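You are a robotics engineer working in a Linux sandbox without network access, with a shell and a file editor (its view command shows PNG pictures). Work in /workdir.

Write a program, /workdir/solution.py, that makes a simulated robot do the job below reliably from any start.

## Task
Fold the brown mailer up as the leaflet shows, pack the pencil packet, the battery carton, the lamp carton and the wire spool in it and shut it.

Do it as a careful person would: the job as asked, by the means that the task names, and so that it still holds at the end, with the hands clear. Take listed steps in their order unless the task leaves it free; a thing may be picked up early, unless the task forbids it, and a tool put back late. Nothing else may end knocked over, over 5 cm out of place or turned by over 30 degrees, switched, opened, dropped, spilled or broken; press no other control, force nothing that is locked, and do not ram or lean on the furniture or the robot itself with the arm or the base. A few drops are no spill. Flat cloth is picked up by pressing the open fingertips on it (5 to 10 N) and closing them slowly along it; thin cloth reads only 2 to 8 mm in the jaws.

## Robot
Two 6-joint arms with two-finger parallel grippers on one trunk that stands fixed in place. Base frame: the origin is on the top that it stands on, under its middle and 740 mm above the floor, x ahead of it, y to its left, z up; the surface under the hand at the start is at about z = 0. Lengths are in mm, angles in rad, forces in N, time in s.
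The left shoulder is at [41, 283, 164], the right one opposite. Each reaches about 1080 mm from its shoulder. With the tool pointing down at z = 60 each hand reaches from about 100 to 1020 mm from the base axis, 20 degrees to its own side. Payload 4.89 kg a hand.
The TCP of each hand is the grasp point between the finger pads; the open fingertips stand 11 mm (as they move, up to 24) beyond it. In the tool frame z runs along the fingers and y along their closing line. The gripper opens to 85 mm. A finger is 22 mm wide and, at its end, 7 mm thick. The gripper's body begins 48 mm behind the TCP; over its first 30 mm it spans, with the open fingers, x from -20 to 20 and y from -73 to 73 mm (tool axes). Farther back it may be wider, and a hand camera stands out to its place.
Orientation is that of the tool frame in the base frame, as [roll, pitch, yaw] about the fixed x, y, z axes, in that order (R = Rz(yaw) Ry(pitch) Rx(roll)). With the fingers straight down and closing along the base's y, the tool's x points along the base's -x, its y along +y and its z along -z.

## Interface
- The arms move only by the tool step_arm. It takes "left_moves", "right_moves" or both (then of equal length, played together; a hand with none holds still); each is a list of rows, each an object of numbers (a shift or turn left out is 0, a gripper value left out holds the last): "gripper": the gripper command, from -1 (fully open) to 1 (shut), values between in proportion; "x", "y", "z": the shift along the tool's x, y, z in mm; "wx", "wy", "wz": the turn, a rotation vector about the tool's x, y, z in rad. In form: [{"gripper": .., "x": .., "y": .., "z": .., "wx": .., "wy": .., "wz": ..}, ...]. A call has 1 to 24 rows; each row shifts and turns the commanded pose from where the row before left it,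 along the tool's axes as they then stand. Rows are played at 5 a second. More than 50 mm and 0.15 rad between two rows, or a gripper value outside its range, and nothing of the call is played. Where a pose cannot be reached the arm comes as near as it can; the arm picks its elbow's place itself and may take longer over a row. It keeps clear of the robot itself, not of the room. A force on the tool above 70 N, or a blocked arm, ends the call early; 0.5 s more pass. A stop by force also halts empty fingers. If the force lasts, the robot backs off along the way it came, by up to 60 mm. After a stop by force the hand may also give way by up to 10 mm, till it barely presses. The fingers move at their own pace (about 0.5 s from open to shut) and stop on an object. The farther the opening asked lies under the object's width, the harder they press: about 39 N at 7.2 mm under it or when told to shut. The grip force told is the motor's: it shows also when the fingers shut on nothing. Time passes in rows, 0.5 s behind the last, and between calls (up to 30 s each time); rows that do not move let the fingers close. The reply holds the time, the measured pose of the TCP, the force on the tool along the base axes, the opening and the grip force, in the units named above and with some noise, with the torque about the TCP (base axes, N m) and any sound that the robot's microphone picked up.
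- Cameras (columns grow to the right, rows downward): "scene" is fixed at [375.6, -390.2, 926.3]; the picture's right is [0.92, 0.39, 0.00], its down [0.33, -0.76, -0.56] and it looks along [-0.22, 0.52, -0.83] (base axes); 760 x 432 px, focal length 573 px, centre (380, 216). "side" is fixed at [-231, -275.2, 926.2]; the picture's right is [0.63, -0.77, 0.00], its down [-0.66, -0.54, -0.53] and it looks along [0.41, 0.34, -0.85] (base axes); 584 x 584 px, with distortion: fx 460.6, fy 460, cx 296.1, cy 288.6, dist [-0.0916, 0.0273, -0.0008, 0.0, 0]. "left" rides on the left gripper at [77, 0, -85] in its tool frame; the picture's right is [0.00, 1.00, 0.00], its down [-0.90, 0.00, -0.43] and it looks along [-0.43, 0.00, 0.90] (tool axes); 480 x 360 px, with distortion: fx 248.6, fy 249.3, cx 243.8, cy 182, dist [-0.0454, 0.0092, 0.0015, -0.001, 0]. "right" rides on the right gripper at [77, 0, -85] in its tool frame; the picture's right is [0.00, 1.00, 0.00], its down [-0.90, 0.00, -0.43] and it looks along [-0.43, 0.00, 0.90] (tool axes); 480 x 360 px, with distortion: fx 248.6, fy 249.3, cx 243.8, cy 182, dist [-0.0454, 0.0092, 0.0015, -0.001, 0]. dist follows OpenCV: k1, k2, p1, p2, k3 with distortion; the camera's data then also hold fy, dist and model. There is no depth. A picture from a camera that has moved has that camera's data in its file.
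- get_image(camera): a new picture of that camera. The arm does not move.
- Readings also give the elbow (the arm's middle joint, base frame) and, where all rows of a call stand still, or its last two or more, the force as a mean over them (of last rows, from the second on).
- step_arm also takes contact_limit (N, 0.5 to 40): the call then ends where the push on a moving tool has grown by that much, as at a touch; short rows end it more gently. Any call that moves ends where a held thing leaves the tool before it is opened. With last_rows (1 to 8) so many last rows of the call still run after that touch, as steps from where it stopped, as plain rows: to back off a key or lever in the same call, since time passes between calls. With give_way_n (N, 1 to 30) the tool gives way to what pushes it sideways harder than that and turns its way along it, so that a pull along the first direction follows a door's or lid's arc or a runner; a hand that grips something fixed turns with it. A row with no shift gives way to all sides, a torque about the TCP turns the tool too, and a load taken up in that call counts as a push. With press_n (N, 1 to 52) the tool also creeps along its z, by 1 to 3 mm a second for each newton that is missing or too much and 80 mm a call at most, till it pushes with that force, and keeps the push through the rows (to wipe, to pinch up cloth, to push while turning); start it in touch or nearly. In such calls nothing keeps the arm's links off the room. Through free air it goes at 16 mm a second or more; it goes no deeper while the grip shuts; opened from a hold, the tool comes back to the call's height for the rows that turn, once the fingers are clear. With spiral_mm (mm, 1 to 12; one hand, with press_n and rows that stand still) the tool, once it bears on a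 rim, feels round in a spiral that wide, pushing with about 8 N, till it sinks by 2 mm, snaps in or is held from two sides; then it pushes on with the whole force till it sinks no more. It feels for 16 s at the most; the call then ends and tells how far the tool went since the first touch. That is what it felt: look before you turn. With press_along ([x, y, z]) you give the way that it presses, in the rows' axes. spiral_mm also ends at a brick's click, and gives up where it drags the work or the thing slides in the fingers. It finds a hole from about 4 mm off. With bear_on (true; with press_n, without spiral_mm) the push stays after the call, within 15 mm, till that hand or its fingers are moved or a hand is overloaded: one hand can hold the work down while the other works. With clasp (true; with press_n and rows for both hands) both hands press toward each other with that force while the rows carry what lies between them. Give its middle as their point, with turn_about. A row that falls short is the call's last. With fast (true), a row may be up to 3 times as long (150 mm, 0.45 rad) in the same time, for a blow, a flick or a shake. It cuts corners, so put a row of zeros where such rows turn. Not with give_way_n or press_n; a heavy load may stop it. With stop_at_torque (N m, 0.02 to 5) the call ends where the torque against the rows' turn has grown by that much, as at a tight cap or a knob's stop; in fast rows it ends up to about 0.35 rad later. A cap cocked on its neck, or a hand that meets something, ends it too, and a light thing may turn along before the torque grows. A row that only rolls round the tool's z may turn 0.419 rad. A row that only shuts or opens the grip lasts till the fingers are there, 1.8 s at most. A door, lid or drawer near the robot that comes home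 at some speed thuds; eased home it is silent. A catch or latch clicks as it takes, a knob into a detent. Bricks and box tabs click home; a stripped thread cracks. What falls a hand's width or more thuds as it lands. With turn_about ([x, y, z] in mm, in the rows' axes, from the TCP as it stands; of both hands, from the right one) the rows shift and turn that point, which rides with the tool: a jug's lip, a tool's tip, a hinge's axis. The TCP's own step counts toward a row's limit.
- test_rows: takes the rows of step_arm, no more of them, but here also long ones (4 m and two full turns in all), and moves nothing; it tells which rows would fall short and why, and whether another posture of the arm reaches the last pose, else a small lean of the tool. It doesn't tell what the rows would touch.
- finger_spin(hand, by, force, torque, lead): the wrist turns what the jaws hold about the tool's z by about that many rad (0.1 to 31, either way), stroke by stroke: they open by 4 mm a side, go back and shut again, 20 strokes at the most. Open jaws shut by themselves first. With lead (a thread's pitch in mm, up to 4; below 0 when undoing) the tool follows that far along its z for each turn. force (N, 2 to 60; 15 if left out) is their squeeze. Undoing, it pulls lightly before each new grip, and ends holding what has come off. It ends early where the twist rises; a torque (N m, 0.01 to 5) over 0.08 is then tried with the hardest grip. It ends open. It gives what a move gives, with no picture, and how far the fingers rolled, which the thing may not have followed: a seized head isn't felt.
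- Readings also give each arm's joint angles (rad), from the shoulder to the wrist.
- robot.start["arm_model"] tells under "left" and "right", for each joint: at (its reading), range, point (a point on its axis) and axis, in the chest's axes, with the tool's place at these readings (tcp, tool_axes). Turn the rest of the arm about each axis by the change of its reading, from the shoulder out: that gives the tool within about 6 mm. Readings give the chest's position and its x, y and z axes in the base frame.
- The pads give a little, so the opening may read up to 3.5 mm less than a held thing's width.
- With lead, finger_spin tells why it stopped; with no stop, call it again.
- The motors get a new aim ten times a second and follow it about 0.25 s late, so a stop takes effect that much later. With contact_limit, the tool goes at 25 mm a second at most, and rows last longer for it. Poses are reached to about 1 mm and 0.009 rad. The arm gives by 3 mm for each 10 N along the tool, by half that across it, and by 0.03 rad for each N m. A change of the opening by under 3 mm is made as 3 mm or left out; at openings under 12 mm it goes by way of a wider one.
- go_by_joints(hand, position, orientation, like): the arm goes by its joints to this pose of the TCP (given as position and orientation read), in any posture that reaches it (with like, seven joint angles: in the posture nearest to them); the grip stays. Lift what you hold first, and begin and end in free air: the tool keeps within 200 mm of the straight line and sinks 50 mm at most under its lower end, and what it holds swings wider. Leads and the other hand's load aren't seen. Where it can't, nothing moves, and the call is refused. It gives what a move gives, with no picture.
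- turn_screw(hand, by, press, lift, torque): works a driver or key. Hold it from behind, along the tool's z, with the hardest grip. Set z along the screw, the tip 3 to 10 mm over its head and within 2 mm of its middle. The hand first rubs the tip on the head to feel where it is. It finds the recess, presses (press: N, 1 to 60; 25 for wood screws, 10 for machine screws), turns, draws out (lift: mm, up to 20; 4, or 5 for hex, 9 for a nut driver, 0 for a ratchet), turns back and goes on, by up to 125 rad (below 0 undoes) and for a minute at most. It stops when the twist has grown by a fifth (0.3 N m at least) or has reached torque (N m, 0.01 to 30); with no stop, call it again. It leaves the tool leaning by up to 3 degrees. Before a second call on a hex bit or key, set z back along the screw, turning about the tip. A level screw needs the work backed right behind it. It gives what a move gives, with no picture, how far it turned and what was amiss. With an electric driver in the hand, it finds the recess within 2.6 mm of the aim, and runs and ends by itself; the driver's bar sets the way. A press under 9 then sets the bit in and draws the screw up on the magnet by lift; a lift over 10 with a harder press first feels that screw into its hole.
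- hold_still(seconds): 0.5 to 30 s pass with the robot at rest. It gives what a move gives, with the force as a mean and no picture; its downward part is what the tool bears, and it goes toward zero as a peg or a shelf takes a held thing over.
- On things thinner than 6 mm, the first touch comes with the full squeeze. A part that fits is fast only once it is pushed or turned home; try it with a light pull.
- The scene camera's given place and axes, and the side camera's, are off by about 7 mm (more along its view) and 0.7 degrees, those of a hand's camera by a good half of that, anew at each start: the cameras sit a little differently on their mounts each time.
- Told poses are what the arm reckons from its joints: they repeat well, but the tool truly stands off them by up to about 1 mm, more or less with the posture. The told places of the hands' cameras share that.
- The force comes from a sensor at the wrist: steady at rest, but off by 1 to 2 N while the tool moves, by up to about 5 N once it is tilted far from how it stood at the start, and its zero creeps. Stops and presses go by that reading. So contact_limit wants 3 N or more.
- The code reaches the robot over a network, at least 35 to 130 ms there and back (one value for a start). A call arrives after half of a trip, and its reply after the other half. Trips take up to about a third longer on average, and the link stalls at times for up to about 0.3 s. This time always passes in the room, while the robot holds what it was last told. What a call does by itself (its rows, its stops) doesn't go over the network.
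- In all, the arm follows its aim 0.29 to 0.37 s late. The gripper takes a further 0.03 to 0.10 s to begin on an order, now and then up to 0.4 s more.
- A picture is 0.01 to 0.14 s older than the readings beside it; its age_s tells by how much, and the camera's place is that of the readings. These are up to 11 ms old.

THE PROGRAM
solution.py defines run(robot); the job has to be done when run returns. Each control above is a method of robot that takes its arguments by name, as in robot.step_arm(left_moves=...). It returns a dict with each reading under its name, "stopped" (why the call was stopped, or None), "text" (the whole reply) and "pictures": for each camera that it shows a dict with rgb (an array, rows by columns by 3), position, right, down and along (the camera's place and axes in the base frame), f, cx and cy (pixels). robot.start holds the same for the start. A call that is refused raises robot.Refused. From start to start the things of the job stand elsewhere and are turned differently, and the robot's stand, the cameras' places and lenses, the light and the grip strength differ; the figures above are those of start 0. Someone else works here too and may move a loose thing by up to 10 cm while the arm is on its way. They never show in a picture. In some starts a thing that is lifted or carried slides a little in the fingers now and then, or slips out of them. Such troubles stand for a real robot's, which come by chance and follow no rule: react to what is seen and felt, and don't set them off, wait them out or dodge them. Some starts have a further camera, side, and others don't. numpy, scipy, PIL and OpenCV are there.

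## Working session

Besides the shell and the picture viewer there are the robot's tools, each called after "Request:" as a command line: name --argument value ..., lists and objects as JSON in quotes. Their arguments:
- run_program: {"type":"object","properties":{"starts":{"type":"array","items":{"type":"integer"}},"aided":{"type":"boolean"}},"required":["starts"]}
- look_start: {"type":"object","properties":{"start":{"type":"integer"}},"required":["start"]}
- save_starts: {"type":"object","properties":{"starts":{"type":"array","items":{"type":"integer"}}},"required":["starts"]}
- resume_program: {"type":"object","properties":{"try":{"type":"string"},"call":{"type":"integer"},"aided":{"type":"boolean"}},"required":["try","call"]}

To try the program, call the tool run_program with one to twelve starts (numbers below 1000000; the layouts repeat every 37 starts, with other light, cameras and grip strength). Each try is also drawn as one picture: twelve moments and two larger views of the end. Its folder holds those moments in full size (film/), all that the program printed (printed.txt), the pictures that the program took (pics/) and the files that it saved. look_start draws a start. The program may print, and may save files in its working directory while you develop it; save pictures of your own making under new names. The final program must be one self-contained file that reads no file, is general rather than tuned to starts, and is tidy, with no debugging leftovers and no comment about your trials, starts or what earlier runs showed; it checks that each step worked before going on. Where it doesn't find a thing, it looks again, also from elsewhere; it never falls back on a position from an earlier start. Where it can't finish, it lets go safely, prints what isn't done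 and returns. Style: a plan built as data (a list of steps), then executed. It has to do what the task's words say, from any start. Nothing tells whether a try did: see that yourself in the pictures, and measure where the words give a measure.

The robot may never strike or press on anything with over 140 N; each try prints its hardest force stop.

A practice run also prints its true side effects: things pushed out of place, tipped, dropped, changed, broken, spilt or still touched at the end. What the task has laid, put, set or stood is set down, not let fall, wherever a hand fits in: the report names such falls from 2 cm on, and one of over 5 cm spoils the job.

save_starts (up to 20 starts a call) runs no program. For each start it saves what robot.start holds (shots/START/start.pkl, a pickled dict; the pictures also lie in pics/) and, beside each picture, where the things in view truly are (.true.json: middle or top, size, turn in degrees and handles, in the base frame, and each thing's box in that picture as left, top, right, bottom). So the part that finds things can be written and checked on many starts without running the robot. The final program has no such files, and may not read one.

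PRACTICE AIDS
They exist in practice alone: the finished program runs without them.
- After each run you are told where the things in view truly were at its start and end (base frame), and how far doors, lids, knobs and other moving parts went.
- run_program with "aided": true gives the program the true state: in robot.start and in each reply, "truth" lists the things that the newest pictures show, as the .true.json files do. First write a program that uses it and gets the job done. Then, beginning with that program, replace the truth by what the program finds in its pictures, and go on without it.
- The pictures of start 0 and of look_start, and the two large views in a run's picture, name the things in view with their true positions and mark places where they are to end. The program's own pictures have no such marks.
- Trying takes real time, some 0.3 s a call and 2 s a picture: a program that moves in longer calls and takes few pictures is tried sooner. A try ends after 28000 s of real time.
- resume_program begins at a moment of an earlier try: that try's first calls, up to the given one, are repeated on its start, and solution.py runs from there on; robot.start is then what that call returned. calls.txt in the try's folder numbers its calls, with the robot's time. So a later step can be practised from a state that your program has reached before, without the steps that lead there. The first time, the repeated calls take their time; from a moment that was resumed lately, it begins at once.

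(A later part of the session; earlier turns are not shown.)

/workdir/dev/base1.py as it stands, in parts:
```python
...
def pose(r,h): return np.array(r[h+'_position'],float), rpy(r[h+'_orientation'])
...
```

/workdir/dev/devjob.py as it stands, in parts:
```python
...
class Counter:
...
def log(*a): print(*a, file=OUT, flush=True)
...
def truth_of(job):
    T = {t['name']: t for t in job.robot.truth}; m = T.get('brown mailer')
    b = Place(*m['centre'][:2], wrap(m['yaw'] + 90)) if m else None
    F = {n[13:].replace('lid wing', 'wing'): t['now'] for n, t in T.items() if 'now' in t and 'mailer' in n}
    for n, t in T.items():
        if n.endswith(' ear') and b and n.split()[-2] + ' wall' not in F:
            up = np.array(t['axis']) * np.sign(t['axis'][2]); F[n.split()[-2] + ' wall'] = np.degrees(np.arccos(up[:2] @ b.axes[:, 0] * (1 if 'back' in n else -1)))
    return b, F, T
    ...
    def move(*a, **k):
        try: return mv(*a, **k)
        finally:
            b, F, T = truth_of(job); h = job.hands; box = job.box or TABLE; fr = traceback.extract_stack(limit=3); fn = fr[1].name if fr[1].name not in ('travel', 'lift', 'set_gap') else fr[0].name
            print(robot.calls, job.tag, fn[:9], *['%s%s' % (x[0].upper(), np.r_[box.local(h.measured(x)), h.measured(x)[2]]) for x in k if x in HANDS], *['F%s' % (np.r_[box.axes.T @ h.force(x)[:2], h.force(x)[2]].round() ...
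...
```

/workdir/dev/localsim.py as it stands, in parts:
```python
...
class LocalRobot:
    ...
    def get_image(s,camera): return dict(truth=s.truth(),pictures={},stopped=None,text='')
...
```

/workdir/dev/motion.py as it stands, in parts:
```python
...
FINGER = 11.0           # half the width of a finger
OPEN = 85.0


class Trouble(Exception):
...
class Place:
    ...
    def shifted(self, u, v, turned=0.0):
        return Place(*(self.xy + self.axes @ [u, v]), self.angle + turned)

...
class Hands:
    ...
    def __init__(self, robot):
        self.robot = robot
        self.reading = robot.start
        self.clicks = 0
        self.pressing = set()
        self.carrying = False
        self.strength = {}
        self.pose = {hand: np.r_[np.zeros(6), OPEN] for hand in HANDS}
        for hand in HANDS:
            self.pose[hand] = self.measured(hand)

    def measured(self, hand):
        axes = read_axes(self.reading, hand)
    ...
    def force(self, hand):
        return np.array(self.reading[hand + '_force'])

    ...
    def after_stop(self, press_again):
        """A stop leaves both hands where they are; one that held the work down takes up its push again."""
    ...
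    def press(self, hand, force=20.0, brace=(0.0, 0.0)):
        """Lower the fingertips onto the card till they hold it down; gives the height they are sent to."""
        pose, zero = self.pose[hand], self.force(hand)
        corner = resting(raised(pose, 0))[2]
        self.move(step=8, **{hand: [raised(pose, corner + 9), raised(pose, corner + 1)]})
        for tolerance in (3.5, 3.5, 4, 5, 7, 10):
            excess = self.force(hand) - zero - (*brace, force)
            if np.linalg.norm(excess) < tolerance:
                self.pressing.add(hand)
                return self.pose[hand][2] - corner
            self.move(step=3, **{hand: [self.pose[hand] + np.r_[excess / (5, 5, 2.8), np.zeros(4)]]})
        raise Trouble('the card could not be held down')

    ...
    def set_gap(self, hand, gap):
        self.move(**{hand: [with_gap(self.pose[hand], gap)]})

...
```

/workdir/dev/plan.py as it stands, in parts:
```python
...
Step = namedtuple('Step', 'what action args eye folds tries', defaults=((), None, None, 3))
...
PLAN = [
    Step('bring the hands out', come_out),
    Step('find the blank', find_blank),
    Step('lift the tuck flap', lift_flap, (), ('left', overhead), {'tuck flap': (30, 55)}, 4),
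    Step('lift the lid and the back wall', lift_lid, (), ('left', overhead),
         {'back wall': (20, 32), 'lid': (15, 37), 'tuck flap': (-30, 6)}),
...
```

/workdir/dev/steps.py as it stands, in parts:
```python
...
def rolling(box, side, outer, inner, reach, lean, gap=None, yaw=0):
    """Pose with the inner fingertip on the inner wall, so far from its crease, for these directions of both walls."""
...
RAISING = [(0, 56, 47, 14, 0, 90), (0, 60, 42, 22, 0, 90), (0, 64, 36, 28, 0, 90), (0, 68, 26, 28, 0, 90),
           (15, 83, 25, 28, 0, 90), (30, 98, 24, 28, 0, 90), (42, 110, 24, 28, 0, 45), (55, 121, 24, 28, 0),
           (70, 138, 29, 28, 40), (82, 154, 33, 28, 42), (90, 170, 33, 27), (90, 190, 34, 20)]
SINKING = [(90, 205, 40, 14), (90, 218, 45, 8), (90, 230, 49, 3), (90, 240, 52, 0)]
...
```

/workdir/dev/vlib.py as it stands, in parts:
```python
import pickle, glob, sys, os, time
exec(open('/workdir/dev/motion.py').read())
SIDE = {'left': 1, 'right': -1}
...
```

```bash
cd /workdir/runs; for r in 090_start42 090_start47 090_start44 087_start15 093_start42; do echo $r; awk '{d=$2-p; if(d>8) printf "%s:%.0f(%s) ", $1, d, $4; p=$2}' $r/calls.txt; echo; done; sed -n 226,262p 090_start42/calls.txt | awk '{printf "%s %.1f; ", $1, $2-p; p=$2}'; echo;  sed -n 226,262p 093_start42/calls.txt | awk '{printf "%s %.1f; ", $1, $2-p; p=$2}'
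```

```text
090_start42
235:32(step_arm) 
090_start47
241:24(step_arm) 
090_start44
230:32(step_arm) 
087_start15
241:18(step_arm) 
093_start42
237:8(step_arm) 
226 368.9; 227 2.6; 228 2.5; 229 1.4; 230 1.8; 231 1.0; 232 1.1; 233 3.8; 234 1.9; 235 32.3; 236 1.0; 237 1.3; 238 1.8; 239 1.0; 240 0.8; 241 1.5; 242 1.4; 243 1.6; 244 1.4; 245 1.2; 246 1.6; 247 1.1; 248 0.8; 249 1.0; 250 1.3; 251 1.4; 252 0.9; 253 1.4; 254 1.4; 255 1.4; 256 1.4; 257 1.5; 258 1.0; 259 1.0; 260 1.7; 261 1.0; 262 1.4; 
226 366.6; 227 1.2; 228 1.3; 229 2.4; 230 2.4; 231 1.0; 232 1.3; 233 1.0; 234 1.0; 235 3.9; 236 1.8; 237 8.2; 238 1.1; 239 1.2; 240 1.9; 241 1.0; 242 1.4; 243 1.1; 244 1.4; 245 1.4; 246 1.7; 247 0.9; 248 0.8; 249 1.1; 250 1.6; 251 1.0; 252 1.1; 253 1.0; 254 1.8; 255 1.3; 256 0.8; 257 1.4; 258 1.5; 259 0.8; 260 1.4; 261 1.4; 262 1.1; 
```

Request:
resume_program --try "090_start42" --call 237 --aided true

```text
start 42: the program ran to its end; ended at 420 s after 0 calls; force stops 0; side effects: kit box left front ear is still touched; kit box left back ear is still touched; kit box right inner is still touched; picture: runs/094_start42/film.png
truly, at the start (base frame, mm): brown mailer middle [92.0, 197.0, 2.0], turned -116.0 degrees; pencil packet middle [227.0, -154.0, 13.0], turned -87.0 degrees; brown mailer inside top [96.0, 195.0, 3.0], turned -116.0 degrees; battery carton middle [165.0, -142.0, 14.0], turned -95.0 degrees; lamp carton middle [102.0, -164.0, 13.0], turned -84.0 degrees; wire spool middle [37.0, -146.0, 14.0], turned -90.0 degrees; mailer leaflet middle [536.0, 100.0, 133.0], turned -81.0 degrees; calculator middle [620.0, -475.0, 10.0], turned -102.0 degrees; orange t-shirt middle [359.0, -441.0, 39.0], its own corners (two of the hem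, then the upper outer ends) [[419.0, -417.0, 5.0], [368.0, -464.0, 5.0], [251.0, -431.0, 5.0], [334.0, -402.0, 5.0]], the middle of its top edge [343.0, -419.0, 80.0], 17% lying open; shirt tub middle [340.0, -455.0, 35.0], turned 0.0 degrees; grey work board middle [555.0, 155.0, 700.0], turned -90.0 degrees; brown mailer left lid wing middle [302.0, 217.0, 2.0], turned to 0.0 degrees (shut 90.0, open 0.0); brown mailer tuck flap middle [329.0, 80.0, 2.0], turned to -0.0 degrees (shut 90.0, open 0.0)
truly, at the end (base frame, mm): brown mailer middle [258.0, 194.0, 2.0], turned -103.0 degrees; pencil packet middle [227.0, -154.0, 13.0], turned -87.0 degrees; brown mailer inside top [262.0, 193.0, 3.0], turned -103.0 degrees; battery carton middle [165.0, -142.0, 14.0], turned -95.0 degrees; lamp carton middle [102.0, -164.0, 13.0], turned -84.0 degrees; wire spool middle [37.0, -146.0, 14.0], turned -90.0 degrees; brown mailer right wall top middle [236.0, 100.0, 68.0], turned to 16.5 degrees (shut 90.0, open 0.0); brown mailer right inner wall middle [243.0, 131.0, 70.0], turned to 75.7 degrees (shut 90.0, open 0.0); brown mailer right outer wall middle [236.0, 98.0, 33.0], turned to 90.4 degrees (shut 90.0, open 0.0); brown mailer left back ear middle [313.0, 283.0, 31.0], turned to 79.2 degrees (shut 90.0, open 0.0); brown mailer left front ear middle [249.0, 299.0, 31.0], turned to 78.6 degrees (shut 90.0, open 0.0); brown mailer right back ear middle [268.0, 94.0, 31.0], turned to 90.0 degrees (shut 90.0, open 0.0); brown mailer right front ear middle [205.0, 109.0, 31.0], turned to 90.0 degrees (shut 90.0, open 0.0); brown mailer left outer wall middle [288.0, 320.0, 2.0], turned to 0.0 degrees (shut 90.0, open 0.0); brown mailer right lid wing middle [300.0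, 70.0, 122.0], turned to -1.5 degrees (shut 90.0, open 0.0); brown mailer left lid wing middle [350.0, 285.0, 122.0], turned to 0.2 degrees (shut 90.0, open 0.0)
truly, parts that move: brown mailer left lid wing turns from 90 (shut) to 0 (open) degrees: 0 at the start, 0 to 0.2 on the way, 0.2 at the end; brown mailer tuck flap turns from 90 (shut) to 0 (open) degrees: -0 at the start, -0 to -0 on the way, -0 at the end; brown mailer right outer wall turns from 90 (shut) to 0 (open) degrees: -0.1 at the start, -0.1 to 97.8 on the way, 90.4 at the end; brown mailer right wall top turns from 90 (shut) to 0 (open) degrees: 1 at the start, 0.1 to 17 on the way, 16.5 at the end; brown mailer right inner wall turns from 90 (shut) to 0 (open) degrees: -0 at the start, -0 to 75.7 on the way, 75.7 at the end; brown mailer right back ear turns from 90 (shut) to 0 (open) degrees: 80.3 at the start, 80.2 to 106.9 on the way, 90 at the end; brown mailer right front ear turns from 90 (shut) to 0 (open) degrees: 80.9 at the start, 80.8 to 113.9 on the way, 90 at the end; brown mailer right lid wing turns from 90 (shut) to 0 (open) degrees: 0.1 at the start, -3.2 to 0.1 on the way, -1.5 at the end
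```

```bash
cd /workdir/dev; ./T 3 . 400
```

```text
== 094_start42
{'rwt': 16.5, 'riw': 75.7, 'row': 90.4, 'lbe': 79.2, 'lfe': 78.6, 'rbe': 90.0, 'rfe': 90.0, 'low': 0.0, 'rw': -1.5, 'lw': 0.2, 'bw': np.float64(90.6), 'fw': np.float64(90.6)} (array([1.4, 102 , 64.4]), array([-0.2, -1.8, 4.4]), 23.2) (array([0.9, -86.7, 73.7]), array([-0.6, -1.7, 2.8]), 40.0)
```

```bash
cd /workdir/dev
cat > extra.py <<'E'
def trial(job):
    hands, hand, side = job.hands, 'right', -1
    for x, g in (('left', 25), ('right', 40)):
        hands.pose[x][6] = g; hands.pose[x] = hands.measured(x)
    hands.pose['left'][2] -= 1.5; hands.pose['right'][2] -= 1.0; hands.pressing = {'left'}
    box = job.box = truth_of(job)[0].shifted(0, -1)
    hands.move(step=10, **{hand: [rolling(box, side, *point) for point in SINKING]})
    def at(v, z, gap, lean=32): return box.at(25 * lean / 32, side * v, z, 0, (-lean, 0), gap)
    hands.move(step=10, right=[at(84.2, 24, 31, 0), at(84.2, 24, 31)])
    for gap, middle in ((26, 86.5), (21, 88), (17, 90), (0, 94.5)):
        hands.move(step=10, **{hand: [at(middle, 24, gap)]})
    hands.set_gap(hand, 14); hands.set_gap(hand, 10)
    for z in (21, 18, 15, 12, 9, 6):
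        hands.move(step=3, **{hand: [at(95, z, 10)]})
        log(z, hands.clicks)
        if hands.force(hand)[2] > 30: break
    job.robot.get_image(camera='scene')
PLAN[11] = Step('trial', trial, tries=1)
E
./mk dev 090_start42 s10 12
```

```text
S10 ok fold the left back ear call 194 t327 F30 lbe=87/81
```

Request:
resume_program --try "090_start42" --call 237 --aided true

```text
start 42: the program ran to its end; ended at 442 s after 19 calls; force stops 0; side effects: kit box left front ear is still touched; kit box left back ear is still touched; kit box right side is still touched; kit box right roll is still touched; kit box right inner is still touched; picture: runs/095_start42/film.png
truly, at the start (base frame, mm): brown mailer middle [92.0, 197.0, 2.0], turned -116.0 degrees; pencil packet middle [227.0, -154.0, 13.0], turned -87.0 degrees; brown mailer inside top [96.0, 195.0, 3.0], turned -116.0 degrees; battery carton middle [165.0, -142.0, 14.0], turned -95.0 degrees; lamp carton middle [102.0, -164.0, 13.0], turned -84.0 degrees; wire spool middle [37.0, -146.0, 14.0], turned -90.0 degrees; mailer leaflet middle [536.0, 100.0, 133.0], turned -81.0 degrees; calculator middle [620.0, -475.0, 10.0], turned -102.0 degrees; orange t-shirt middle [359.0, -441.0, 39.0], its own corners (two of the hem, then the upper outer ends) [[419.0, -417.0, 5.0], [368.0, -464.0, 5.0], [251.0, -431.0, 5.0], [334.0, -402.0, 5.0]], the middle of its top edge [343.0, -419.0, 80.0], 17% lying open; shirt tub middle [340.0, -455.0, 35.0], turned 0.0 degrees; grey work board middle [555.0, 155.0, 700.0], turned -90.0 degrees; brown mailer left lid wing middle [302.0, 217.0, 2.0], turned to 0.0 degrees (shut 90.0, open 0.0); brown mailer tuck flap middle [329.0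, 80.0, 2.0], turned to -0.0 degrees (shut 90.0, open 0.0)
truly, at the end (base frame, mm): brown mailer middle [265.0, 191.0, 2.0], turned -101.0 degrees; pencil packet middle [227.0, -154.0, 13.0], turned -87.0 degrees; brown mailer inside top [269.0, 191.0, 3.0], turned -101.0 degrees; battery carton middle [165.0, -142.0, 14.0], turned -95.0 degrees; lamp carton middle [102.0, -164.0, 13.0], turned -84.0 degrees; wire spool middle [37.0, -146.0, 14.0], turned -90.0 degrees; brown mailer right outer wall middle [247.0, 95.0, 33.0], turned to 90.4 degrees (shut 90.0, open 0.0); brown mailer right inner wall middle [248.0, 101.0, 37.0], turned to 119.2 degrees (shut 90.0, open 0.0); brown mailer right back ear middle [279.0, 92.0, 31.0], turned to 90.0 degrees (shut 90.0, open 0.0); brown mailer right wall top middle [247.0, 98.0, 66.0], turned to 60.4 degrees (shut 90.0, open 0.0); brown mailer right front ear middle [216.0, 104.0, 31.0], turned to 90.0 degrees (shut 90.0, open 0.0); brown mailer left front ear middle [251.0, 300.0, 31.0], turned to 70.4 degrees (shut 90.0, open 0.0); brown mailer left back ear middle [316.0, 285.0, 31.0], turned to 75.8 degrees (shut 90.0, open 0.0); brown mailer left outer wall middle [289.0, 319.0, 2.0], turned to 0.2 degrees (shut 90.0, open 0.0); brown mailer left lid wing middle [351.0, 287.0, 122.0], turned to 0.2 degrees (shut 90.0, open 0.0); brown mailer left wall top middle [295.0, 353.0, 2.0], turned to -0.0 degrees (shut 90.0, open 0.0)
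truly, parts that move: brown mailer left lid wing turns from 90 (shut) to 0 (open) degrees: 0 at the start, 0 to 0.2 on the way, 0.2 at the end; brown mailer tuck flap turns from 90 (shut) to 0 (open) degrees: -0 at the start, -0 to -0 on the way, -0 at the end; brown mailer right wall top turns from 90 (shut) to 0 (open) degrees: 16.5 at the start, 14.5 to 60.4 on the way, 60.4 at the end; brown mailer right inner wall turns from 90 (shut) to 0 (open) degrees: 75.7 at the start, 75.7 to 137.5 on the way, 119.2 at the end; brown mailer right outer wall turns from 90 (shut) to 0 (open) degrees: 90.4 at the start, 89.4 to 90.5 on the way, 90.4 at the end; brown mailer left back ear turns from 90 (shut) to 0 (open) degrees: 79.2 at the start, 75.1 to 79.2 on the way, 75.8 at the end; brown mailer left front ear turns from 90 (shut) to 0 (open) degrees: 78.6 at the start, 70.1 to 78.6 on the way, 70.4 at the end; brown mailer right back ear turns from 90 (shut) to 0 (open) degrees: 90 at the start, 89.5 to 90.2 on the way, 90 at the end
```

```bash
cd /workdir/dev; ./T 12 . 100; ./W 095 . 'fw|bw|row|rwt|riw'
```

```text
== 095_start42
 STOP 198 stopped in row 1 (right hand): the held thing left the tool;
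 STOP 201 stopped in row 1 (right hand): the held thing left the tool;
21 0
18 0
15 0
12 0
9 0
6 0
S11 ok trial call 213 t442 F17
== 095_start42
195 trial R[0 -84.4 28.9] F[0 -1 5] F[1 0 3] w23/30 [0 1 0] bw=90.0 fw=90.0 riw=134 row=89 rwt=14
196 trial R[24.8 -84.5 26.3] F[0 -1 5] F[1 -3 3] w23/31 [6 0 3] bw=91.1 fw=90.6 riw=138 row=90 rwt=15
197 trial R[24.6 -85.5 26.2] F[0 -1 6] F[-1 1 1] w23/25 [7 2 3] bw=91.1 fw=90.6 riw=136 row=90 rwt=22
199 after_sto L[1.9 104.8 52.2] F[1 0 8] F[0 0 -1] w23/22 [6 0 2] bw=91.2 fw=90.6 riw=132 row=90 rwt=31
200 move R[24.5 -87.8 24.8] F[1 -1 8] F[0 -1 0] w23/22 [6 0 2] bw=91.1 fw=90.6 riw=132 row=90 rwt=31
200 trial R[24.5 -87.8 24.8] F[1 -1 8] F[0 -1 0] w23/22 [6 0 2] bw=91.1 fw=90.6 riw=132 row=90 rwt=31
202 after_sto L[2 104.9 51.9] F[-1 -1 8] F[0 -4 0] w23/18 [7 -1 3] bw=91.2 fw=91.1 riw=129 row=90 rwt=38
203 move R[25.1 -89.8 24.8] F[0 0 8] F[0 -2 1] w23/18 [7 1 3] bw=91.1 fw=91.1 riw=127 row=90 rwt=41
203 trial R[25.1 -89.8 24.8] F[0 0 8] F[0 -2 1] w23/18 [7 1 3] bw=91.1 fw=91.1 riw=127 row=90 rwt=41
204 trial R[24.5 -94.6 24.1] F[0 0 7] F[-2 -1 -2] w23/10 [7 0 2] bw=91.1 fw=91.1 riw=125 row=90 rwt=54
205 trial R[24.9 -93.7 24] F[0 -1 7] F[1 1 -1] w23/15 [7 -2 2] bw=91.1 fw=91.1 riw=124 row=90 rwt=48
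206 trial R[25 -95 24.3] F[0 0 7] F[-1 -2 -1] w23/12 [7 -2 2] bw=91.2 fw=91.1 riw=124 row=90 rwt=52
207 trial R[25.3 -94.8 23.9] F[1 0 6] F[1 -4 6] w23/11 [7 0 2] bw=91.1 fw=91.1 riw=123 row=90 rwt=54
208 trial R[25.1 -95.1 23.4] F[1 0 6] F[1 -5 10] w23/11 [7 0 2] bw=91.1 fw=91.1 riw=122 row=90 rwt=56
209 trial R[25.3 -95.1 20] F[0 0 6] F[1 -6 10] w23/10 [7 0 2] bw=91.1 fw=91.1 riw=121 row=90 rwt=58
210 trial R[25.2 -94.8 16.3] F[0 -1 6] F[2 -6 8] w23/10 [7 0 2] bw=91.1 fw=91.1 riw=120 row=90 rwt=59
211 trial R[25 -94.8 13.7] F[0 -1 6] F[2 -5 10] w23/10 [7 0 2] bw=91.1 fw=91.1 riw=120 row=90 rwt=60
212 trial R[25 -94.7 13] F[0 -1 6] F[2 -7 16] w23/10 [7 0 2] bw=91.1 fw=91.1 riw=119 row=90 rwt=60
```

```bash
cd /workdir/dev; python3 - <<'E'
s=open('extra.py').read()
s=s.replace("lean=32): return box.at(25 * lean / 32,","lean=36): return job.box.at(22 * lean / 36,").replace("    for gap, middle in","    job.box = truth_of(job)[0].shifted(0, -0.5)\n    for gap, middle in").replace("(21, 18, 15, 12, 9, 6)","(18, 15, 12, 9, 6, 3, 0)").replace("> 30","> 36")
open('extra.py','w').write(s)
E
./mk dev 090_start42 s10 12
```

```text
S10 ok fold the left back ear call 194 t327 F30 lbe=87/81
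```

Request:
resume_program --try "090_start42" --call 237 --aided true

```text
start 42: the program ran to its end; ended at 440 s after 18 calls; force stops 0; side effects: kit box left front ear is still touched; kit box left back ear is still touched; kit box right side is still touched; kit box right roll is still touched; kit box right inner is still touched; picture: runs/096_start42/film.png
truly, at the start (base frame, mm): brown mailer middle [92.0, 197.0, 2.0], turned -116.0 degrees; pencil packet middle [227.0, -154.0, 13.0], turned -87.0 degrees; brown mailer inside top [96.0, 195.0, 3.0], turned -116.0 degrees; battery carton middle [165.0, -142.0, 14.0], turned -95.0 degrees; lamp carton middle [102.0, -164.0, 13.0], turned -84.0 degrees; wire spool middle [37.0, -146.0, 14.0], turned -90.0 degrees; mailer leaflet middle [536.0, 100.0, 133.0], turned -81.0 degrees; calculator middle [620.0, -475.0, 10.0], turned -102.0 degrees; orange t-shirt middle [359.0, -441.0, 39.0], its own corners (two of the hem, then the upper outer ends) [[419.0, -417.0, 5.0], [368.0, -464.0, 5.0], [251.0, -431.0, 5.0], [334.0, -402.0, 5.0]], the middle of its top edge [343.0, -419.0, 80.0], 17% lying open; shirt tub middle [340.0, -455.0, 35.0], turned 0.0 degrees; grey work board middle [555.0, 155.0, 700.0], turned -90.0 degrees; brown mailer left lid wing middle [302.0, 217.0, 2.0], turned to 0.0 degrees (shut 90.0, open 0.0); brown mailer tuck flap middle [329.0, 80.0, 2.0], turned to -0.0 degrees (shut 90.0, open 0.0)
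truly, at the end (base frame, mm): brown mailer middle [266.0, 190.0, 2.0], turned -100.0 degrees; pencil packet middle [227.0, -154.0, 13.0], turned -87.0 degrees; brown mailer inside top [270.0, 190.0, 3.0], turned -100.0 degrees; battery carton middle [165.0, -142.0, 14.0], turned -95.0 degrees; lamp carton middle [102.0, -164.0, 13.0], turned -84.0 degrees; wire spool middle [37.0, -146.0, 14.0], turned -90.0 degrees; brown mailer right inner wall middle [250.0, 101.0, 36.0], turned to 108.8 degrees (shut 90.0, open 0.0); brown mailer right outer wall middle [249.0, 93.0, 33.0], turned to 89.9 degrees (shut 90.0, open 0.0); brown mailer right back ear middle [281.0, 91.0, 31.0], turned to 89.6 degrees (shut 90.0, open 0.0); brown mailer right wall top middle [250.0, 97.0, 66.0], turned to 69.5 degrees (shut 90.0, open 0.0); brown mailer right front ear middle [218.0, 102.0, 31.0], turned to 89.6 degrees (shut 90.0, open 0.0); brown mailer left front ear middle [250.0, 296.0, 31.0], turned to 74.1 degrees (shut 90.0, open 0.0); brown mailer left back ear middle [315.0, 284.0, 31.0], turned to 77.0 degrees (shut 90.0, open 0.0); brown mailer left outer wall middle [287.0, 318.0, 2.0], turned to 0.1 degrees (shut 90.0, open 0.0); brown mailer left lid wing middle [350.0, 288.0, 122.0], turned to 0.2 degrees (shut 90.0, open 0.0); brown mailer left wall top middle [293.0, 353.0, 2.0], turned to -0.0 degrees (shut 90.0, open 0.0)
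truly, parts that move: brown mailer left lid wing turns from 90 (shut) to 0 (open) degrees: 0 at the start, 0 to 0.2 on the way, 0.2 at the end; brown mailer tuck flap turns from 90 (shut) to 0 (open) degrees: -0 at the start, -0 to -0 on the way, -0 at the end; brown mailer right wall top turns from 90 (shut) to 0 (open) degrees: 16.5 at the start, 14.5 to 69.5 on the way, 69.5 at the end; brown mailer right inner wall turns from 90 (shut) to 0 (open) degrees: 75.7 at the start, 75.7 to 135.4 on the way, 108.8 at the end; brown mailer right outer wall turns from 90 (shut) to 0 (open) degrees: 90.4 at the start, 89.8 to 90.5 on the way, 89.9 at the end; brown mailer left back ear turns from 90 (shut) to 0 (open) degrees: 79.2 at the start, 77 to 80.1 on the way, 77 at the end; brown mailer left front ear turns from 90 (shut) to 0 (open) degrees: 78.6 at the start, 74.1 to 79.5 on the way, 74.1 at the end; brown mailer right back ear turns from 90 (shut) to 0 (open) degrees: 90 at the start, 89.5 to 90.1 on the way, 89.6 at the end
```

```bash
cd /workdir/dev; ./T 9 . 100; ./W 096 trial 'fw|bw|row|rwt|riw' | tail -9
```

```text
== 096_start42
 STOP 197 stopped in row 1 (right hand): the held thing left the tool;
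18 0
15 0
12 0
9 0
6 0
3 0
0 0
S11 ok trial call 212 t440 F36
203 trial R[21.7 -94.3 24.2] F[0 -1 9] F[1 2 -1] w23/14 [4 -1 1] bw=91.1 fw=91.1 riw=123 row=90 rwt=51
204 trial R[21.7 -94.4 24] F[0 -1 9] F[1 0 -2] w23/12 [4 -1 1] bw=91.1 fw=91.1 riw=124 row=90 rwt=53
205 trial R[21.7 -94.7 20.7] F[0 0 9] F[1 -3 5] w23/11 [4 -1 1] bw=91.1 fw=91.1 riw=122 row=90 rwt=55
206 trial R[21.8 -94.7 18] F[0 0 9] F[1 -3 4] w23/11 [4 -1 1] bw=91.1 fw=91.1 riw=122 row=90 rwt=56
207 trial R[21.8 -94.7 16.7] F[0 0 9] F[1 -5 10] w23/11 [4 -1 1] bw=91.1 fw=91.1 riw=121 row=90 rwt=57
208 trial R[21.3 -94.8 15.9] F[0 0 9] F[1 -6 15] w23/11 [4 -1 1] bw=91.1 fw=91.1 riw=119 row=90 rwt=59
209 trial R[21 -94.8 15.1] F[0 0 9] F[0 -4 21] w23/11 [4 -1 1] bw=91.1 fw=91.1 riw=113 row=90 rwt=66
210 trial R[20.8 -94.8 14.3] F[0 0 9] F[1 -5 28] w23/11 [4 -1 1] bw=91.1 fw=91.1 riw=109 row=90 rwt=69
211 trial R[20.6 -94.7 14] F[0 0 9] F[2 -8 35] w23/11 [4 -1 1] bw=91.1 fw=91.1 riw=109 row=90 rwt=70
```

```bash
cd /workdir/dev; sed -i 's/hands.set_gap(hand, 10)/hands.set_gap(hand, 8)/; s/at(95, z, 10)/at(95, z, 8)/' extra.py; ./mk dev 090_start42 s10 12
```

```text
S10 ok fold the left back ear call 194 t327 F30 lbe=87/81
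```

Request:
resume_program --try "090_start42" --call 237 --aided true

```text
start 42: the program ran to its end; ended at 442 s after 20 calls; force stops 0; side effects: kit box left front ear is still touched; kit box left back ear is still touched; kit box right side is still touched; kit box right roll is still touched; kit box right inner is still touched; picture: runs/097_start42/film.png
truly, at the start (base frame, mm): brown mailer middle [92.0, 197.0, 2.0], turned -116.0 degrees; pencil packet middle [227.0, -154.0, 13.0], turned -87.0 degrees; brown mailer inside top [96.0, 195.0, 3.0], turned -116.0 degrees; battery carton middle [165.0, -142.0, 14.0], turned -95.0 degrees; lamp carton middle [102.0, -164.0, 13.0], turned -84.0 degrees; wire spool middle [37.0, -146.0, 14.0], turned -90.0 degrees; mailer leaflet middle [536.0, 100.0, 133.0], turned -81.0 degrees; calculator middle [620.0, -475.0, 10.0], turned -102.0 degrees; orange t-shirt middle [359.0, -441.0, 39.0], its own corners (two of the hem, then the upper outer ends) [[419.0, -417.0, 5.0], [368.0, -464.0, 5.0], [251.0, -431.0, 5.0], [334.0, -402.0, 5.0]], the middle of its top edge [343.0, -419.0, 80.0], 17% lying open; shirt tub middle [340.0, -455.0, 35.0], turned 0.0 degrees; grey work board middle [555.0, 155.0, 700.0], turned -90.0 degrees; brown mailer left lid wing middle [302.0, 217.0, 2.0], turned to 0.0 degrees (shut 90.0, open 0.0); brown mailer tuck flap middle [329.0, 80.0, 2.0], turned to -0.0 degrees (shut 90.0, open 0.0)
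truly, at the end (base frame, mm): brown mailer middle [266.0, 190.0, 2.0], turned -99.0 degrees; pencil packet middle [227.0, -154.0, 13.0], turned -87.0 degrees; brown mailer inside top [270.0, 189.0, 3.0], turned -99.0 degrees; battery carton middle [165.0, -142.0, 14.0], turned -95.0 degrees; lamp carton middle [102.0, -164.0, 13.0], turned -84.0 degrees; wire spool middle [37.0, -146.0, 14.0], turned -90.0 degrees; brown mailer right inner wall middle [251.0, 99.0, 36.0], turned to 113.8 degrees (shut 90.0, open 0.0); brown mailer right outer wall middle [250.0, 93.0, 33.0], turned to 90.3 degrees (shut 90.0, open 0.0); brown mailer right wall top middle [251.0, 96.0, 66.0], turned to 66.1 degrees (shut 90.0, open 0.0); brown mailer right back ear middle [282.0, 91.0, 31.0], turned to 89.8 degrees (shut 90.0, open 0.0); brown mailer right front ear middle [219.0, 101.0, 31.0], turned to 89.8 degrees (shut 90.0, open 0.0); brown mailer left front ear middle [250.0, 297.0, 31.0], turned to 71.5 degrees (shut 90.0, open 0.0); brown mailer left back ear middle [315.0, 284.0, 31.0], turned to 75.5 degrees (shut 90.0, open 0.0); brown mailer left outer wall middle [288.0, 318.0, 2.0], turned to 0.2 degrees (shut 90.0, open 0.0); brown mailer left lid wing middle [350.0, 288.0, 122.0], turned to 0.2 degrees (shut 90.0, open 0.0); brown mailer left wall top middle [293.0, 352.0, 2.0], turned to -0.1 degrees (shut 90.0, open 0.0)
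truly, parts that move: brown mailer left lid wing turns from 90 (shut) to 0 (open) degrees: 0 at the start, 0 to 0.2 on the way, 0.2 at the end; brown mailer tuck flap turns from 90 (shut) to 0 (open) degrees: -0 at the start, -0 to -0 on the way, -0 at the end; brown mailer right wall top turns from 90 (shut) to 0 (open) degrees: 16.5 at the start, 14.5 to 66.1 on the way, 66.1 at the end; brown mailer right inner wall turns from 90 (shut) to 0 (open) degrees: 75.7 at the start, 75.7 to 135.1 on the way, 113.8 at the end; brown mailer right outer wall turns from 90 (shut) to 0 (open) degrees: 90.4 at the start, 89.4 to 90.6 on the way, 90.3 at the end; brown mailer left back ear turns from 90 (shut) to 0 (open) degrees: 79.2 at the start, 75.3 to 79.2 on the way, 75.5 at the end; brown mailer left front ear turns from 90 (shut) to 0 (open) degrees: 78.6 at the start, 71.3 to 78.6 on the way, 71.5 at the end; brown mailer right back ear turns from 90 (shut) to 0 (open) degrees: 90 at the start, 89.5 to 90.1 on the way, 89.8 at the end
```

```bash
cd /workdir/dev; ./T 9 . 100 | tr '\n' ';'; ./W 097 trial 'fw|bw|row|rwt|riw' | tail -9
```

```text
== 097_start42; STOP 200 stopped in row 1 (right hand): the held thing left the tool;;18 0;15 0;12 0;9 0;6 0;3 0;0 0;S11 ok trial call 214 t442 F41;205 trial R[22.3 -94.1 23.9] F[1 0 8] F[0 2 -2] w23/14 [4 -2 2] bw=91.2 fw=91.1 riw=125 row=90 rwt=48
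206 trial R[22.3 -95.5 23.7] F[1 0 8] F[0 -4 -1] w23/11 [4 -2 2] bw=91.1 fw=91.1 riw=124 row=90 rwt=53
207 trial R[22.1 -95.9 23.4] F[1 0 8] F[3 -8 12] w23/10 [4 -2 2] bw=91.1 fw=91.1 riw=122 row=90 rwt=56
208 trial R[22 -96.2 21] F[1 0 8] F[2 -8 14] w23/10 [4 -2 2] bw=91.1 fw=91.1 riw=121 row=90 rwt=58
209 trial R[21.9 -96.1 17.8] F[1 0 8] F[2 -8 13] w23/10 [4 -2 2] bw=91.1 fw=91.1 riw=120 row=90 rwt=59
210 trial R[21.7 -96.3 16.8] F[1 0 8] F[2 -9 19] w23/10 [4 -2 2] bw=91.1 fw=91.1 riw=120 row=90 rwt=60
211 trial R[21.5 -96 16.1] F[1 0 8] F[3 -11 26] w23/10 [3 -1 2] bw=91.1 fw=91.1 riw=118 row=90 rwt=61
212 trial R[21.5 -96 15.4] F[1 0 8] F[0 -14 32] w23/10 [3 -1 2] bw=91.1 fw=91.1 riw=114 row=90 rwt=65
213 trial R[21.4 -95.9 15] F[1 1 8] F[1 -16 38] w23/10 [3 -1 2] bw=91.1 fw=91.1 riw=114 row=90 rwt=66
```

```bash
cd /workdir/dev; python3 - <<'E'
s=open('motion.py').read()
s=s.replace('''            self.pose[hand] = self.measured(hand)
        self.pressing = set()
''','''            self.pose[hand] = self.measured(hand) - np.r_[self.force(hand) / STIFFNESS, np.zeros(4)]
        self.pressing = set()
''').replace("excess / (5, 5, 2.8)","excess / STIFFNESS").replace("OPEN = 85.0\n","OPEN = 85.0\nSTIFFNESS = (5, 5, 2.8)     # newtons for each mm that a hand gives way\n")
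open('motion.py','w').write(s)
E
cat > extra.py <<'E'
def trial(job):
    hands, hand, side = job.hands, 'right', -1
    for x, g in (('left', 0), ('right', 0)):
        hands.pose[x][6] = g; hands.pose[x][3] = -13 + 90 * (x == 'right')
    hands.after_stop(False); hands.pressing = {'left'}
    hands.move(right=[hands.pose['right']])
    box = job.box = truth_of(job)[0].shifted(0, -3.7)
    for point in RAISING:
        hands.move(step=10, **{hand: [rolling(job.box, side, *point)]})
PLAN[11] = Step('trial', trial, tries=1)
E
./mk dev 090_start42 s10 12;  sed -n 205,222p ../runs/090_start42/calls.txt | awk '{printf "%s %.1f; ", $1, $2-p; p=$2}'
```

```text
205 340.3; 206 4.8; 207 1.4; 208 0.8; 209 0.8; 210 0.9; 211 0.8; 212 0.8; 213 2.3; 214 2.4; 215 1.0; 216 0.9; 217 0.8; 218 0.8; 219 0.9; 220 2.4; 221 1.2; 222 1.1; S10 ok fold the left back ear call 194 t327 F30 lbe=87/81
```

Request:
resume_program --try "090_start42" --call 220 --aided true

```text
start 42: the program ran to its end; ended at 380 s after 13 calls; force stops 0; side effects: kit box is still touched; kit box right inner is still touched; picture: runs/098_start42/film.png
truly, at the start (base frame, mm): brown mailer middle [92.0, 197.0, 2.0], turned -116.0 degrees; pencil packet middle [227.0, -154.0, 13.0], turned -87.0 degrees; brown mailer inside top [96.0, 195.0, 3.0], turned -116.0 degrees; battery carton middle [165.0, -142.0, 14.0], turned -95.0 degrees; lamp carton middle [102.0, -164.0, 13.0], turned -84.0 degrees; wire spool middle [37.0, -146.0, 14.0], turned -90.0 degrees; mailer leaflet middle [536.0, 100.0, 133.0], turned -81.0 degrees; calculator middle [620.0, -475.0, 10.0], turned -102.0 degrees; orange t-shirt middle [359.0, -441.0, 39.0], its own corners (two of the hem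, then the upper outer ends) [[419.0, -417.0, 5.0], [368.0, -464.0, 5.0], [251.0, -431.0, 5.0], [334.0, -402.0, 5.0]], the middle of its top edge [343.0, -419.0, 80.0], 17% lying open; shirt tub middle [340.0, -455.0, 35.0], turned 0.0 degrees; grey work board middle [555.0, 155.0, 700.0], turned -90.0 degrees; brown mailer left lid wing middle [302.0, 217.0, 2.0], turned to 0.0 degrees (shut 90.0, open 0.0); brown mailer tuck flap middle [329.0, 80.0, 2.0], turned to -0.0 degrees (shut 90.0, open 0.0)
truly, at the end (base frame, mm): brown mailer middle [258.0, 194.0, 2.0], turned -103.0 degrees; pencil packet middle [227.0, -154.0, 13.0], turned -87.0 degrees; brown mailer inside top [262.0, 193.0, 3.0], turned -103.0 degrees; battery carton middle [165.0, -142.0, 14.0], turned -95.0 degrees; lamp carton middle [102.0, -164.0, 13.0], turned -84.0 degrees; wire spool middle [37.0, -146.0, 14.0], turned -90.0 degrees; brown mailer right wall top middle [238.0, 109.0, 67.0], turned to 23.0 degrees (shut 90.0, open 0.0); brown mailer right inner wall middle [246.0, 141.0, 72.0], turned to 54.8 degrees (shut 90.0, open 0.0); brown mailer right outer wall middle [237.0, 103.0, 33.0], turned to 98.4 degrees (shut 90.0, open 0.0); brown mailer right back ear middle [288.0, 98.0, 40.0], turned to 108.8 degrees (shut 90.0, open 0.0); brown mailer right front ear middle [192.0, 123.0, 38.0], turned to 115.1 degrees (shut 90.0, open 0.0); brown mailer left back ear middle [329.0, 279.0, 40.0], turned to 81.3 degrees (shut 90.0, open 0.0); brown mailer left front ear middle [236.0, 300.0, 39.0], turned to 81.6 degrees (shut 90.0, open 0.0); brown mailer back wall middle [330.0, 177.0, 30.0], turned to 63.0 degrees (shut 90.0, open 0.0); brown mailer front wall middle [190.0, 210.0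, 31.0], turned to 68.3 degrees (shut 90.0, open 0.0); brown mailer left outer wall middle [288.0, 320.0, 2.0], turned to 0.0 degrees (shut 90.0, open 0.0)
truly, parts that move: brown mailer left lid wing turns from 90 (shut) to 0 (open) degrees: 0 at the start, 0 to 0.2 on the way, 0.2 at the end; brown mailer tuck flap turns from 90 (shut) to 0 (open) degrees: -0 at the start, -0 to -0 on the way, -0 at the end; brown mailer right outer wall turns from 90 (shut) to 0 (open) degrees: -0.1 at the start, -0.1 to 98.4 on the way, 98.4 at the end; brown mailer right wall top turns from 90 (shut) to 0 (open) degrees: 1 at the start, 0.1 to 23 on the way, 23 at the end; brown mailer right inner wall turns from 90 (shut) to 0 (open) degrees: -0 at the start, -0 to 54.8 on the way, 54.8 at the end; brown mailer right back ear turns from 90 (shut) to 0 (open) degrees: 80.3 at the start, 80.2 to 108.8 on the way, 108.8 at the end; brown mailer right front ear turns from 90 (shut) to 0 (open) degrees: 80.9 at the start, 80.8 to 115.6 on the way, 115.1 at the end; brown mailer right lid wing turns from 90 (shut) to 0 (open) degrees: 0.1 at the start, 0.1 to 0.1 on the way, 0.1 at the end
```

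```bash
cd /workdir/dev; ./W 098 trial 'row|rwt|riw|rfe|rbe'; ./W 093 raise 'row' 2>/dev/null | head -3
```

```text
== 098_start42
195 trial R[-1.7 -219.5 46.5] F[1 1 28] F[-1 -10 9] w0/0 [-2 0 0] rfe=81 riw=37 row=-0 rwt=13
196 trial R[-0.3 -207.2 40.2] F[1 1 28] F[0 -3 2] w0/0 [0 4 0] rfe=81 riw=40 row=5 rwt=10
197 trial R[-0 -201 36.4] F[1 1 28] F[0 -2 1] w0/0 [0 4 0] rfe=81 riw=39 row=7 rwt=10
198 trial R[0.3 -195.5 30.7] F[1 1 28] F[0 -2 1] w0/0 [0 4 0] rfe=81 riw=37 row=8 rwt=10
199 trial R[0.3 -189.6 23.1] F[1 1 28] F[1 -2 1] w0/0 [0 4 0] rbe=80 rfe=81 riw=39 row=8 rwt=10
200 trial R[0.3 -180 42] F[0 1 28] F[1 -3 0] w0/0 [0 4 0] rbe=80 rfe=81 riw=37 row=20 rwt=10
201 trial R[-0 -166.3 58.6] F[0 1 28] F[1 -3 0] w0/0 [0 4 0] rbe=80 rfe=81 riw=37 row=34 rwt=11
202 trial R[0 -152 69.5] F[1 1 28] F[0 -3 1] w0/0 [0 4 0] rbe=80 rfe=81 riw=33 row=48 rwt=9
203 trial R[0.1 -132.9 79.3] F[1 1 28] F[-1 -2 1] w0/0 [0 4 0] rbe=80 rfe=81 riw=33 row=59 rwt=9
204 trial R[0.5 -124.6 77.3] F[1 1 28] F[1 -2 3] w0/40 [0 4 0] rbe=82 rfe=84 riw=33 row=76 rwt=9
205 trial R[0.6 -99.5 77.7] F[1 1 28] F[-1 -2 2] w0/43 [0 4 0] rbe=95 rfe=96 riw=30 row=92 rwt=8
206 trial R[0.7 -82.6 71.9] F[1 1 28] F[1 -4 2] w0/40 [0 4 0] rbe=108 rfe=116 riw=41 row=98 rwt=14
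207 trial R[0.6 -80.7 64.2] F[1 1 28] F[1 -1 5] w0/40 [0 4 0] rbe=109 rfe=115 riw=55 row=98 rwt=23
== 093_start42
```

```bash
cd /workdir/dev; sed -i 's/    for point in RAISING:/    for point in RAISING[:8] + [(70, 138, 24, 28, 40), (82, 154, 23, 28, 38), (90, 170, 23, 27), (90, 190, 24, 20), (90, 205, 26, 16)]:/' extra.py; ./mk dev 090_start42 s10 12
```

```text
S10 ok fold the left back ear call 194 t327 F30 lbe=87/81
```

Request:
resume_program --try "090_start42" --call 220 --aided true

```text
start 42: the program ran to its end; ended at 380 s after 14 calls; force stops 0; side effects: kit box is still touched; kit box right inner is still touched; picture: runs/099_start42/film.png
truly, at the start (base frame, mm): brown mailer middle [92.0, 197.0, 2.0], turned -116.0 degrees; pencil packet middle [227.0, -154.0, 13.0], turned -87.0 degrees; brown mailer inside top [96.0, 195.0, 3.0], turned -116.0 degrees; battery carton middle [165.0, -142.0, 14.0], turned -95.0 degrees; lamp carton middle [102.0, -164.0, 13.0], turned -84.0 degrees; wire spool middle [37.0, -146.0, 14.0], turned -90.0 degrees; mailer leaflet middle [536.0, 100.0, 133.0], turned -81.0 degrees; calculator middle [620.0, -475.0, 10.0], turned -102.0 degrees; orange t-shirt middle [359.0, -441.0, 39.0], its own corners (two of the hem, then the upper outer ends) [[419.0, -417.0, 5.0], [368.0, -464.0, 5.0], [251.0, -431.0, 5.0], [334.0, -402.0, 5.0]], the middle of its top edge [343.0, -419.0, 80.0], 17% lying open; shirt tub middle [340.0, -455.0, 35.0], turned 0.0 degrees; grey work board middle [555.0, 155.0, 700.0], turned -90.0 degrees; brown mailer left lid wing middle [302.0, 217.0, 2.0], turned to 0.0 degrees (shut 90.0, open 0.0); brown mailer tuck flap middle [329.0, 80.0, 2.0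], turned to -0.0 degrees (shut 90.0, open 0.0)
truly, at the end (base frame, mm): brown mailer middle [258.0, 194.0, 2.0], turned -103.0 degrees; pencil packet middle [227.0, -154.0, 13.0], turned -87.0 degrees; brown mailer inside top [262.0, 193.0, 3.0], turned -103.0 degrees; battery carton middle [165.0, -142.0, 14.0], turned -95.0 degrees; lamp carton middle [102.0, -164.0, 13.0], turned -84.0 degrees; wire spool middle [37.0, -146.0, 14.0], turned -90.0 degrees; brown mailer right wall top middle [238.0, 108.0, 67.0], turned to 37.7 degrees (shut 90.0, open 0.0); brown mailer right inner wall middle [245.0, 139.0, 63.0], turned to 56.8 degrees (shut 90.0, open 0.0); brown mailer right outer wall middle [236.0, 102.0, 33.0], turned to 96.6 degrees (shut 90.0, open 0.0); brown mailer right front ear middle [192.0, 121.0, 39.0], turned to 109.8 degrees (shut 90.0, open 0.0); brown mailer right back ear middle [287.0, 98.0, 40.0], turned to 107.6 degrees (shut 90.0, open 0.0); brown mailer left back ear middle [329.0, 279.0, 40.0], turned to 81.3 degrees (shut 90.0, open 0.0); brown mailer left front ear middle [236.0, 301.0, 39.0], turned to 81.6 degrees (shut 90.0, open 0.0); brown mailer back wall middle [330.0, 177.0, 30.0], turned to 63.0 degrees (shut 90.0, open 0.0); brown mailer front wall middle [190.0, 210.0, 31.0], turned to 68.1 degrees (shut 90.0, open 0.0); brown mailer left outer wall middle [288.0, 320.0, 2.0], turned to 0.0 degrees (shut 90.0, open 0.0)
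truly, parts that move: brown mailer left lid wing turns from 90 (shut) to 0 (open) degrees: 0 at the start, 0 to 0 on the way, 0 at the end; brown mailer tuck flap turns from 90 (shut) to 0 (open) degrees: -0 at the start, -0 to -0 on the way, -0 at the end; brown mailer right inner wall turns from 90 (shut) to 0 (open) degrees: 36.2 at the start, 30.9 to 56.8 on the way, 56.8 at the end; brown mailer left back ear turns from 90 (shut) to 0 (open) degrees: 81.3 at the start, 81.3 to 81.3 on the way, 81.3 at the end; brown mailer left front ear turns from 90 (shut) to 0 (open) degrees: 81.6 at the start, 81.6 to 81.6 on the way, 81.6 at the end; brown mailer back wall turns from 90 (shut) to 0 (open) degrees: 63.5 at the start, 63 to 63.5 on the way, 63 at the end; brown mailer front wall turns from 90 (shut) to 0 (open) degrees: 70.7 at the start, 68.1 to 70.7 on the way, 68.1 at the end; brown mailer right wall top turns from 90 (shut) to 0 (open) degrees: 13.9 at the start, 8.3 to 37.7 on the way, 37.7 at the end
```

```bash
cd /workdir/dev; ./W 099 trial 'row|rwt|riw|rfe|rbe' | tail -6
```

```text
203 trial R[-0.1 -132.8 79.1] F[1 1 28] F[0 -2 1] w0/0 [0 4 0] rbe=80 rfe=81 riw=33 row=59 rwt=9
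204 trial R[0.8 -128.6 73.9] F[1 1 28] F[0 -2 3] w0/40 [0 4 0] rbe=82 rfe=83 riw=32 row=74 rwt=8
205 trial R[0.2 -106.1 73.9] F[1 1 28] F[1 -2 2] w0/37 [0 4 0] rbe=89 rfe=89 riw=31 row=90 rwt=8
206 trial R[0.8 -87 73.2] F[1 1 28] F[1 -3 2] w0/28 [0 4 0] rbe=107 rfe=115 riw=33 row=98 rwt=11
207 trial R[0.8 -85.5 68.5] F[1 1 28] F[-1 -2 7] w0/28 [0 4 0] rbe=108 rfe=116 riw=50 row=98 rwt=17
208 trial R[0.7 -85.1 62.6] F[1 1 28] F[1 0 7] w0/28 [0 4 0] rbe=108 rfe=110 riw=57 row=97 rwt=38
```

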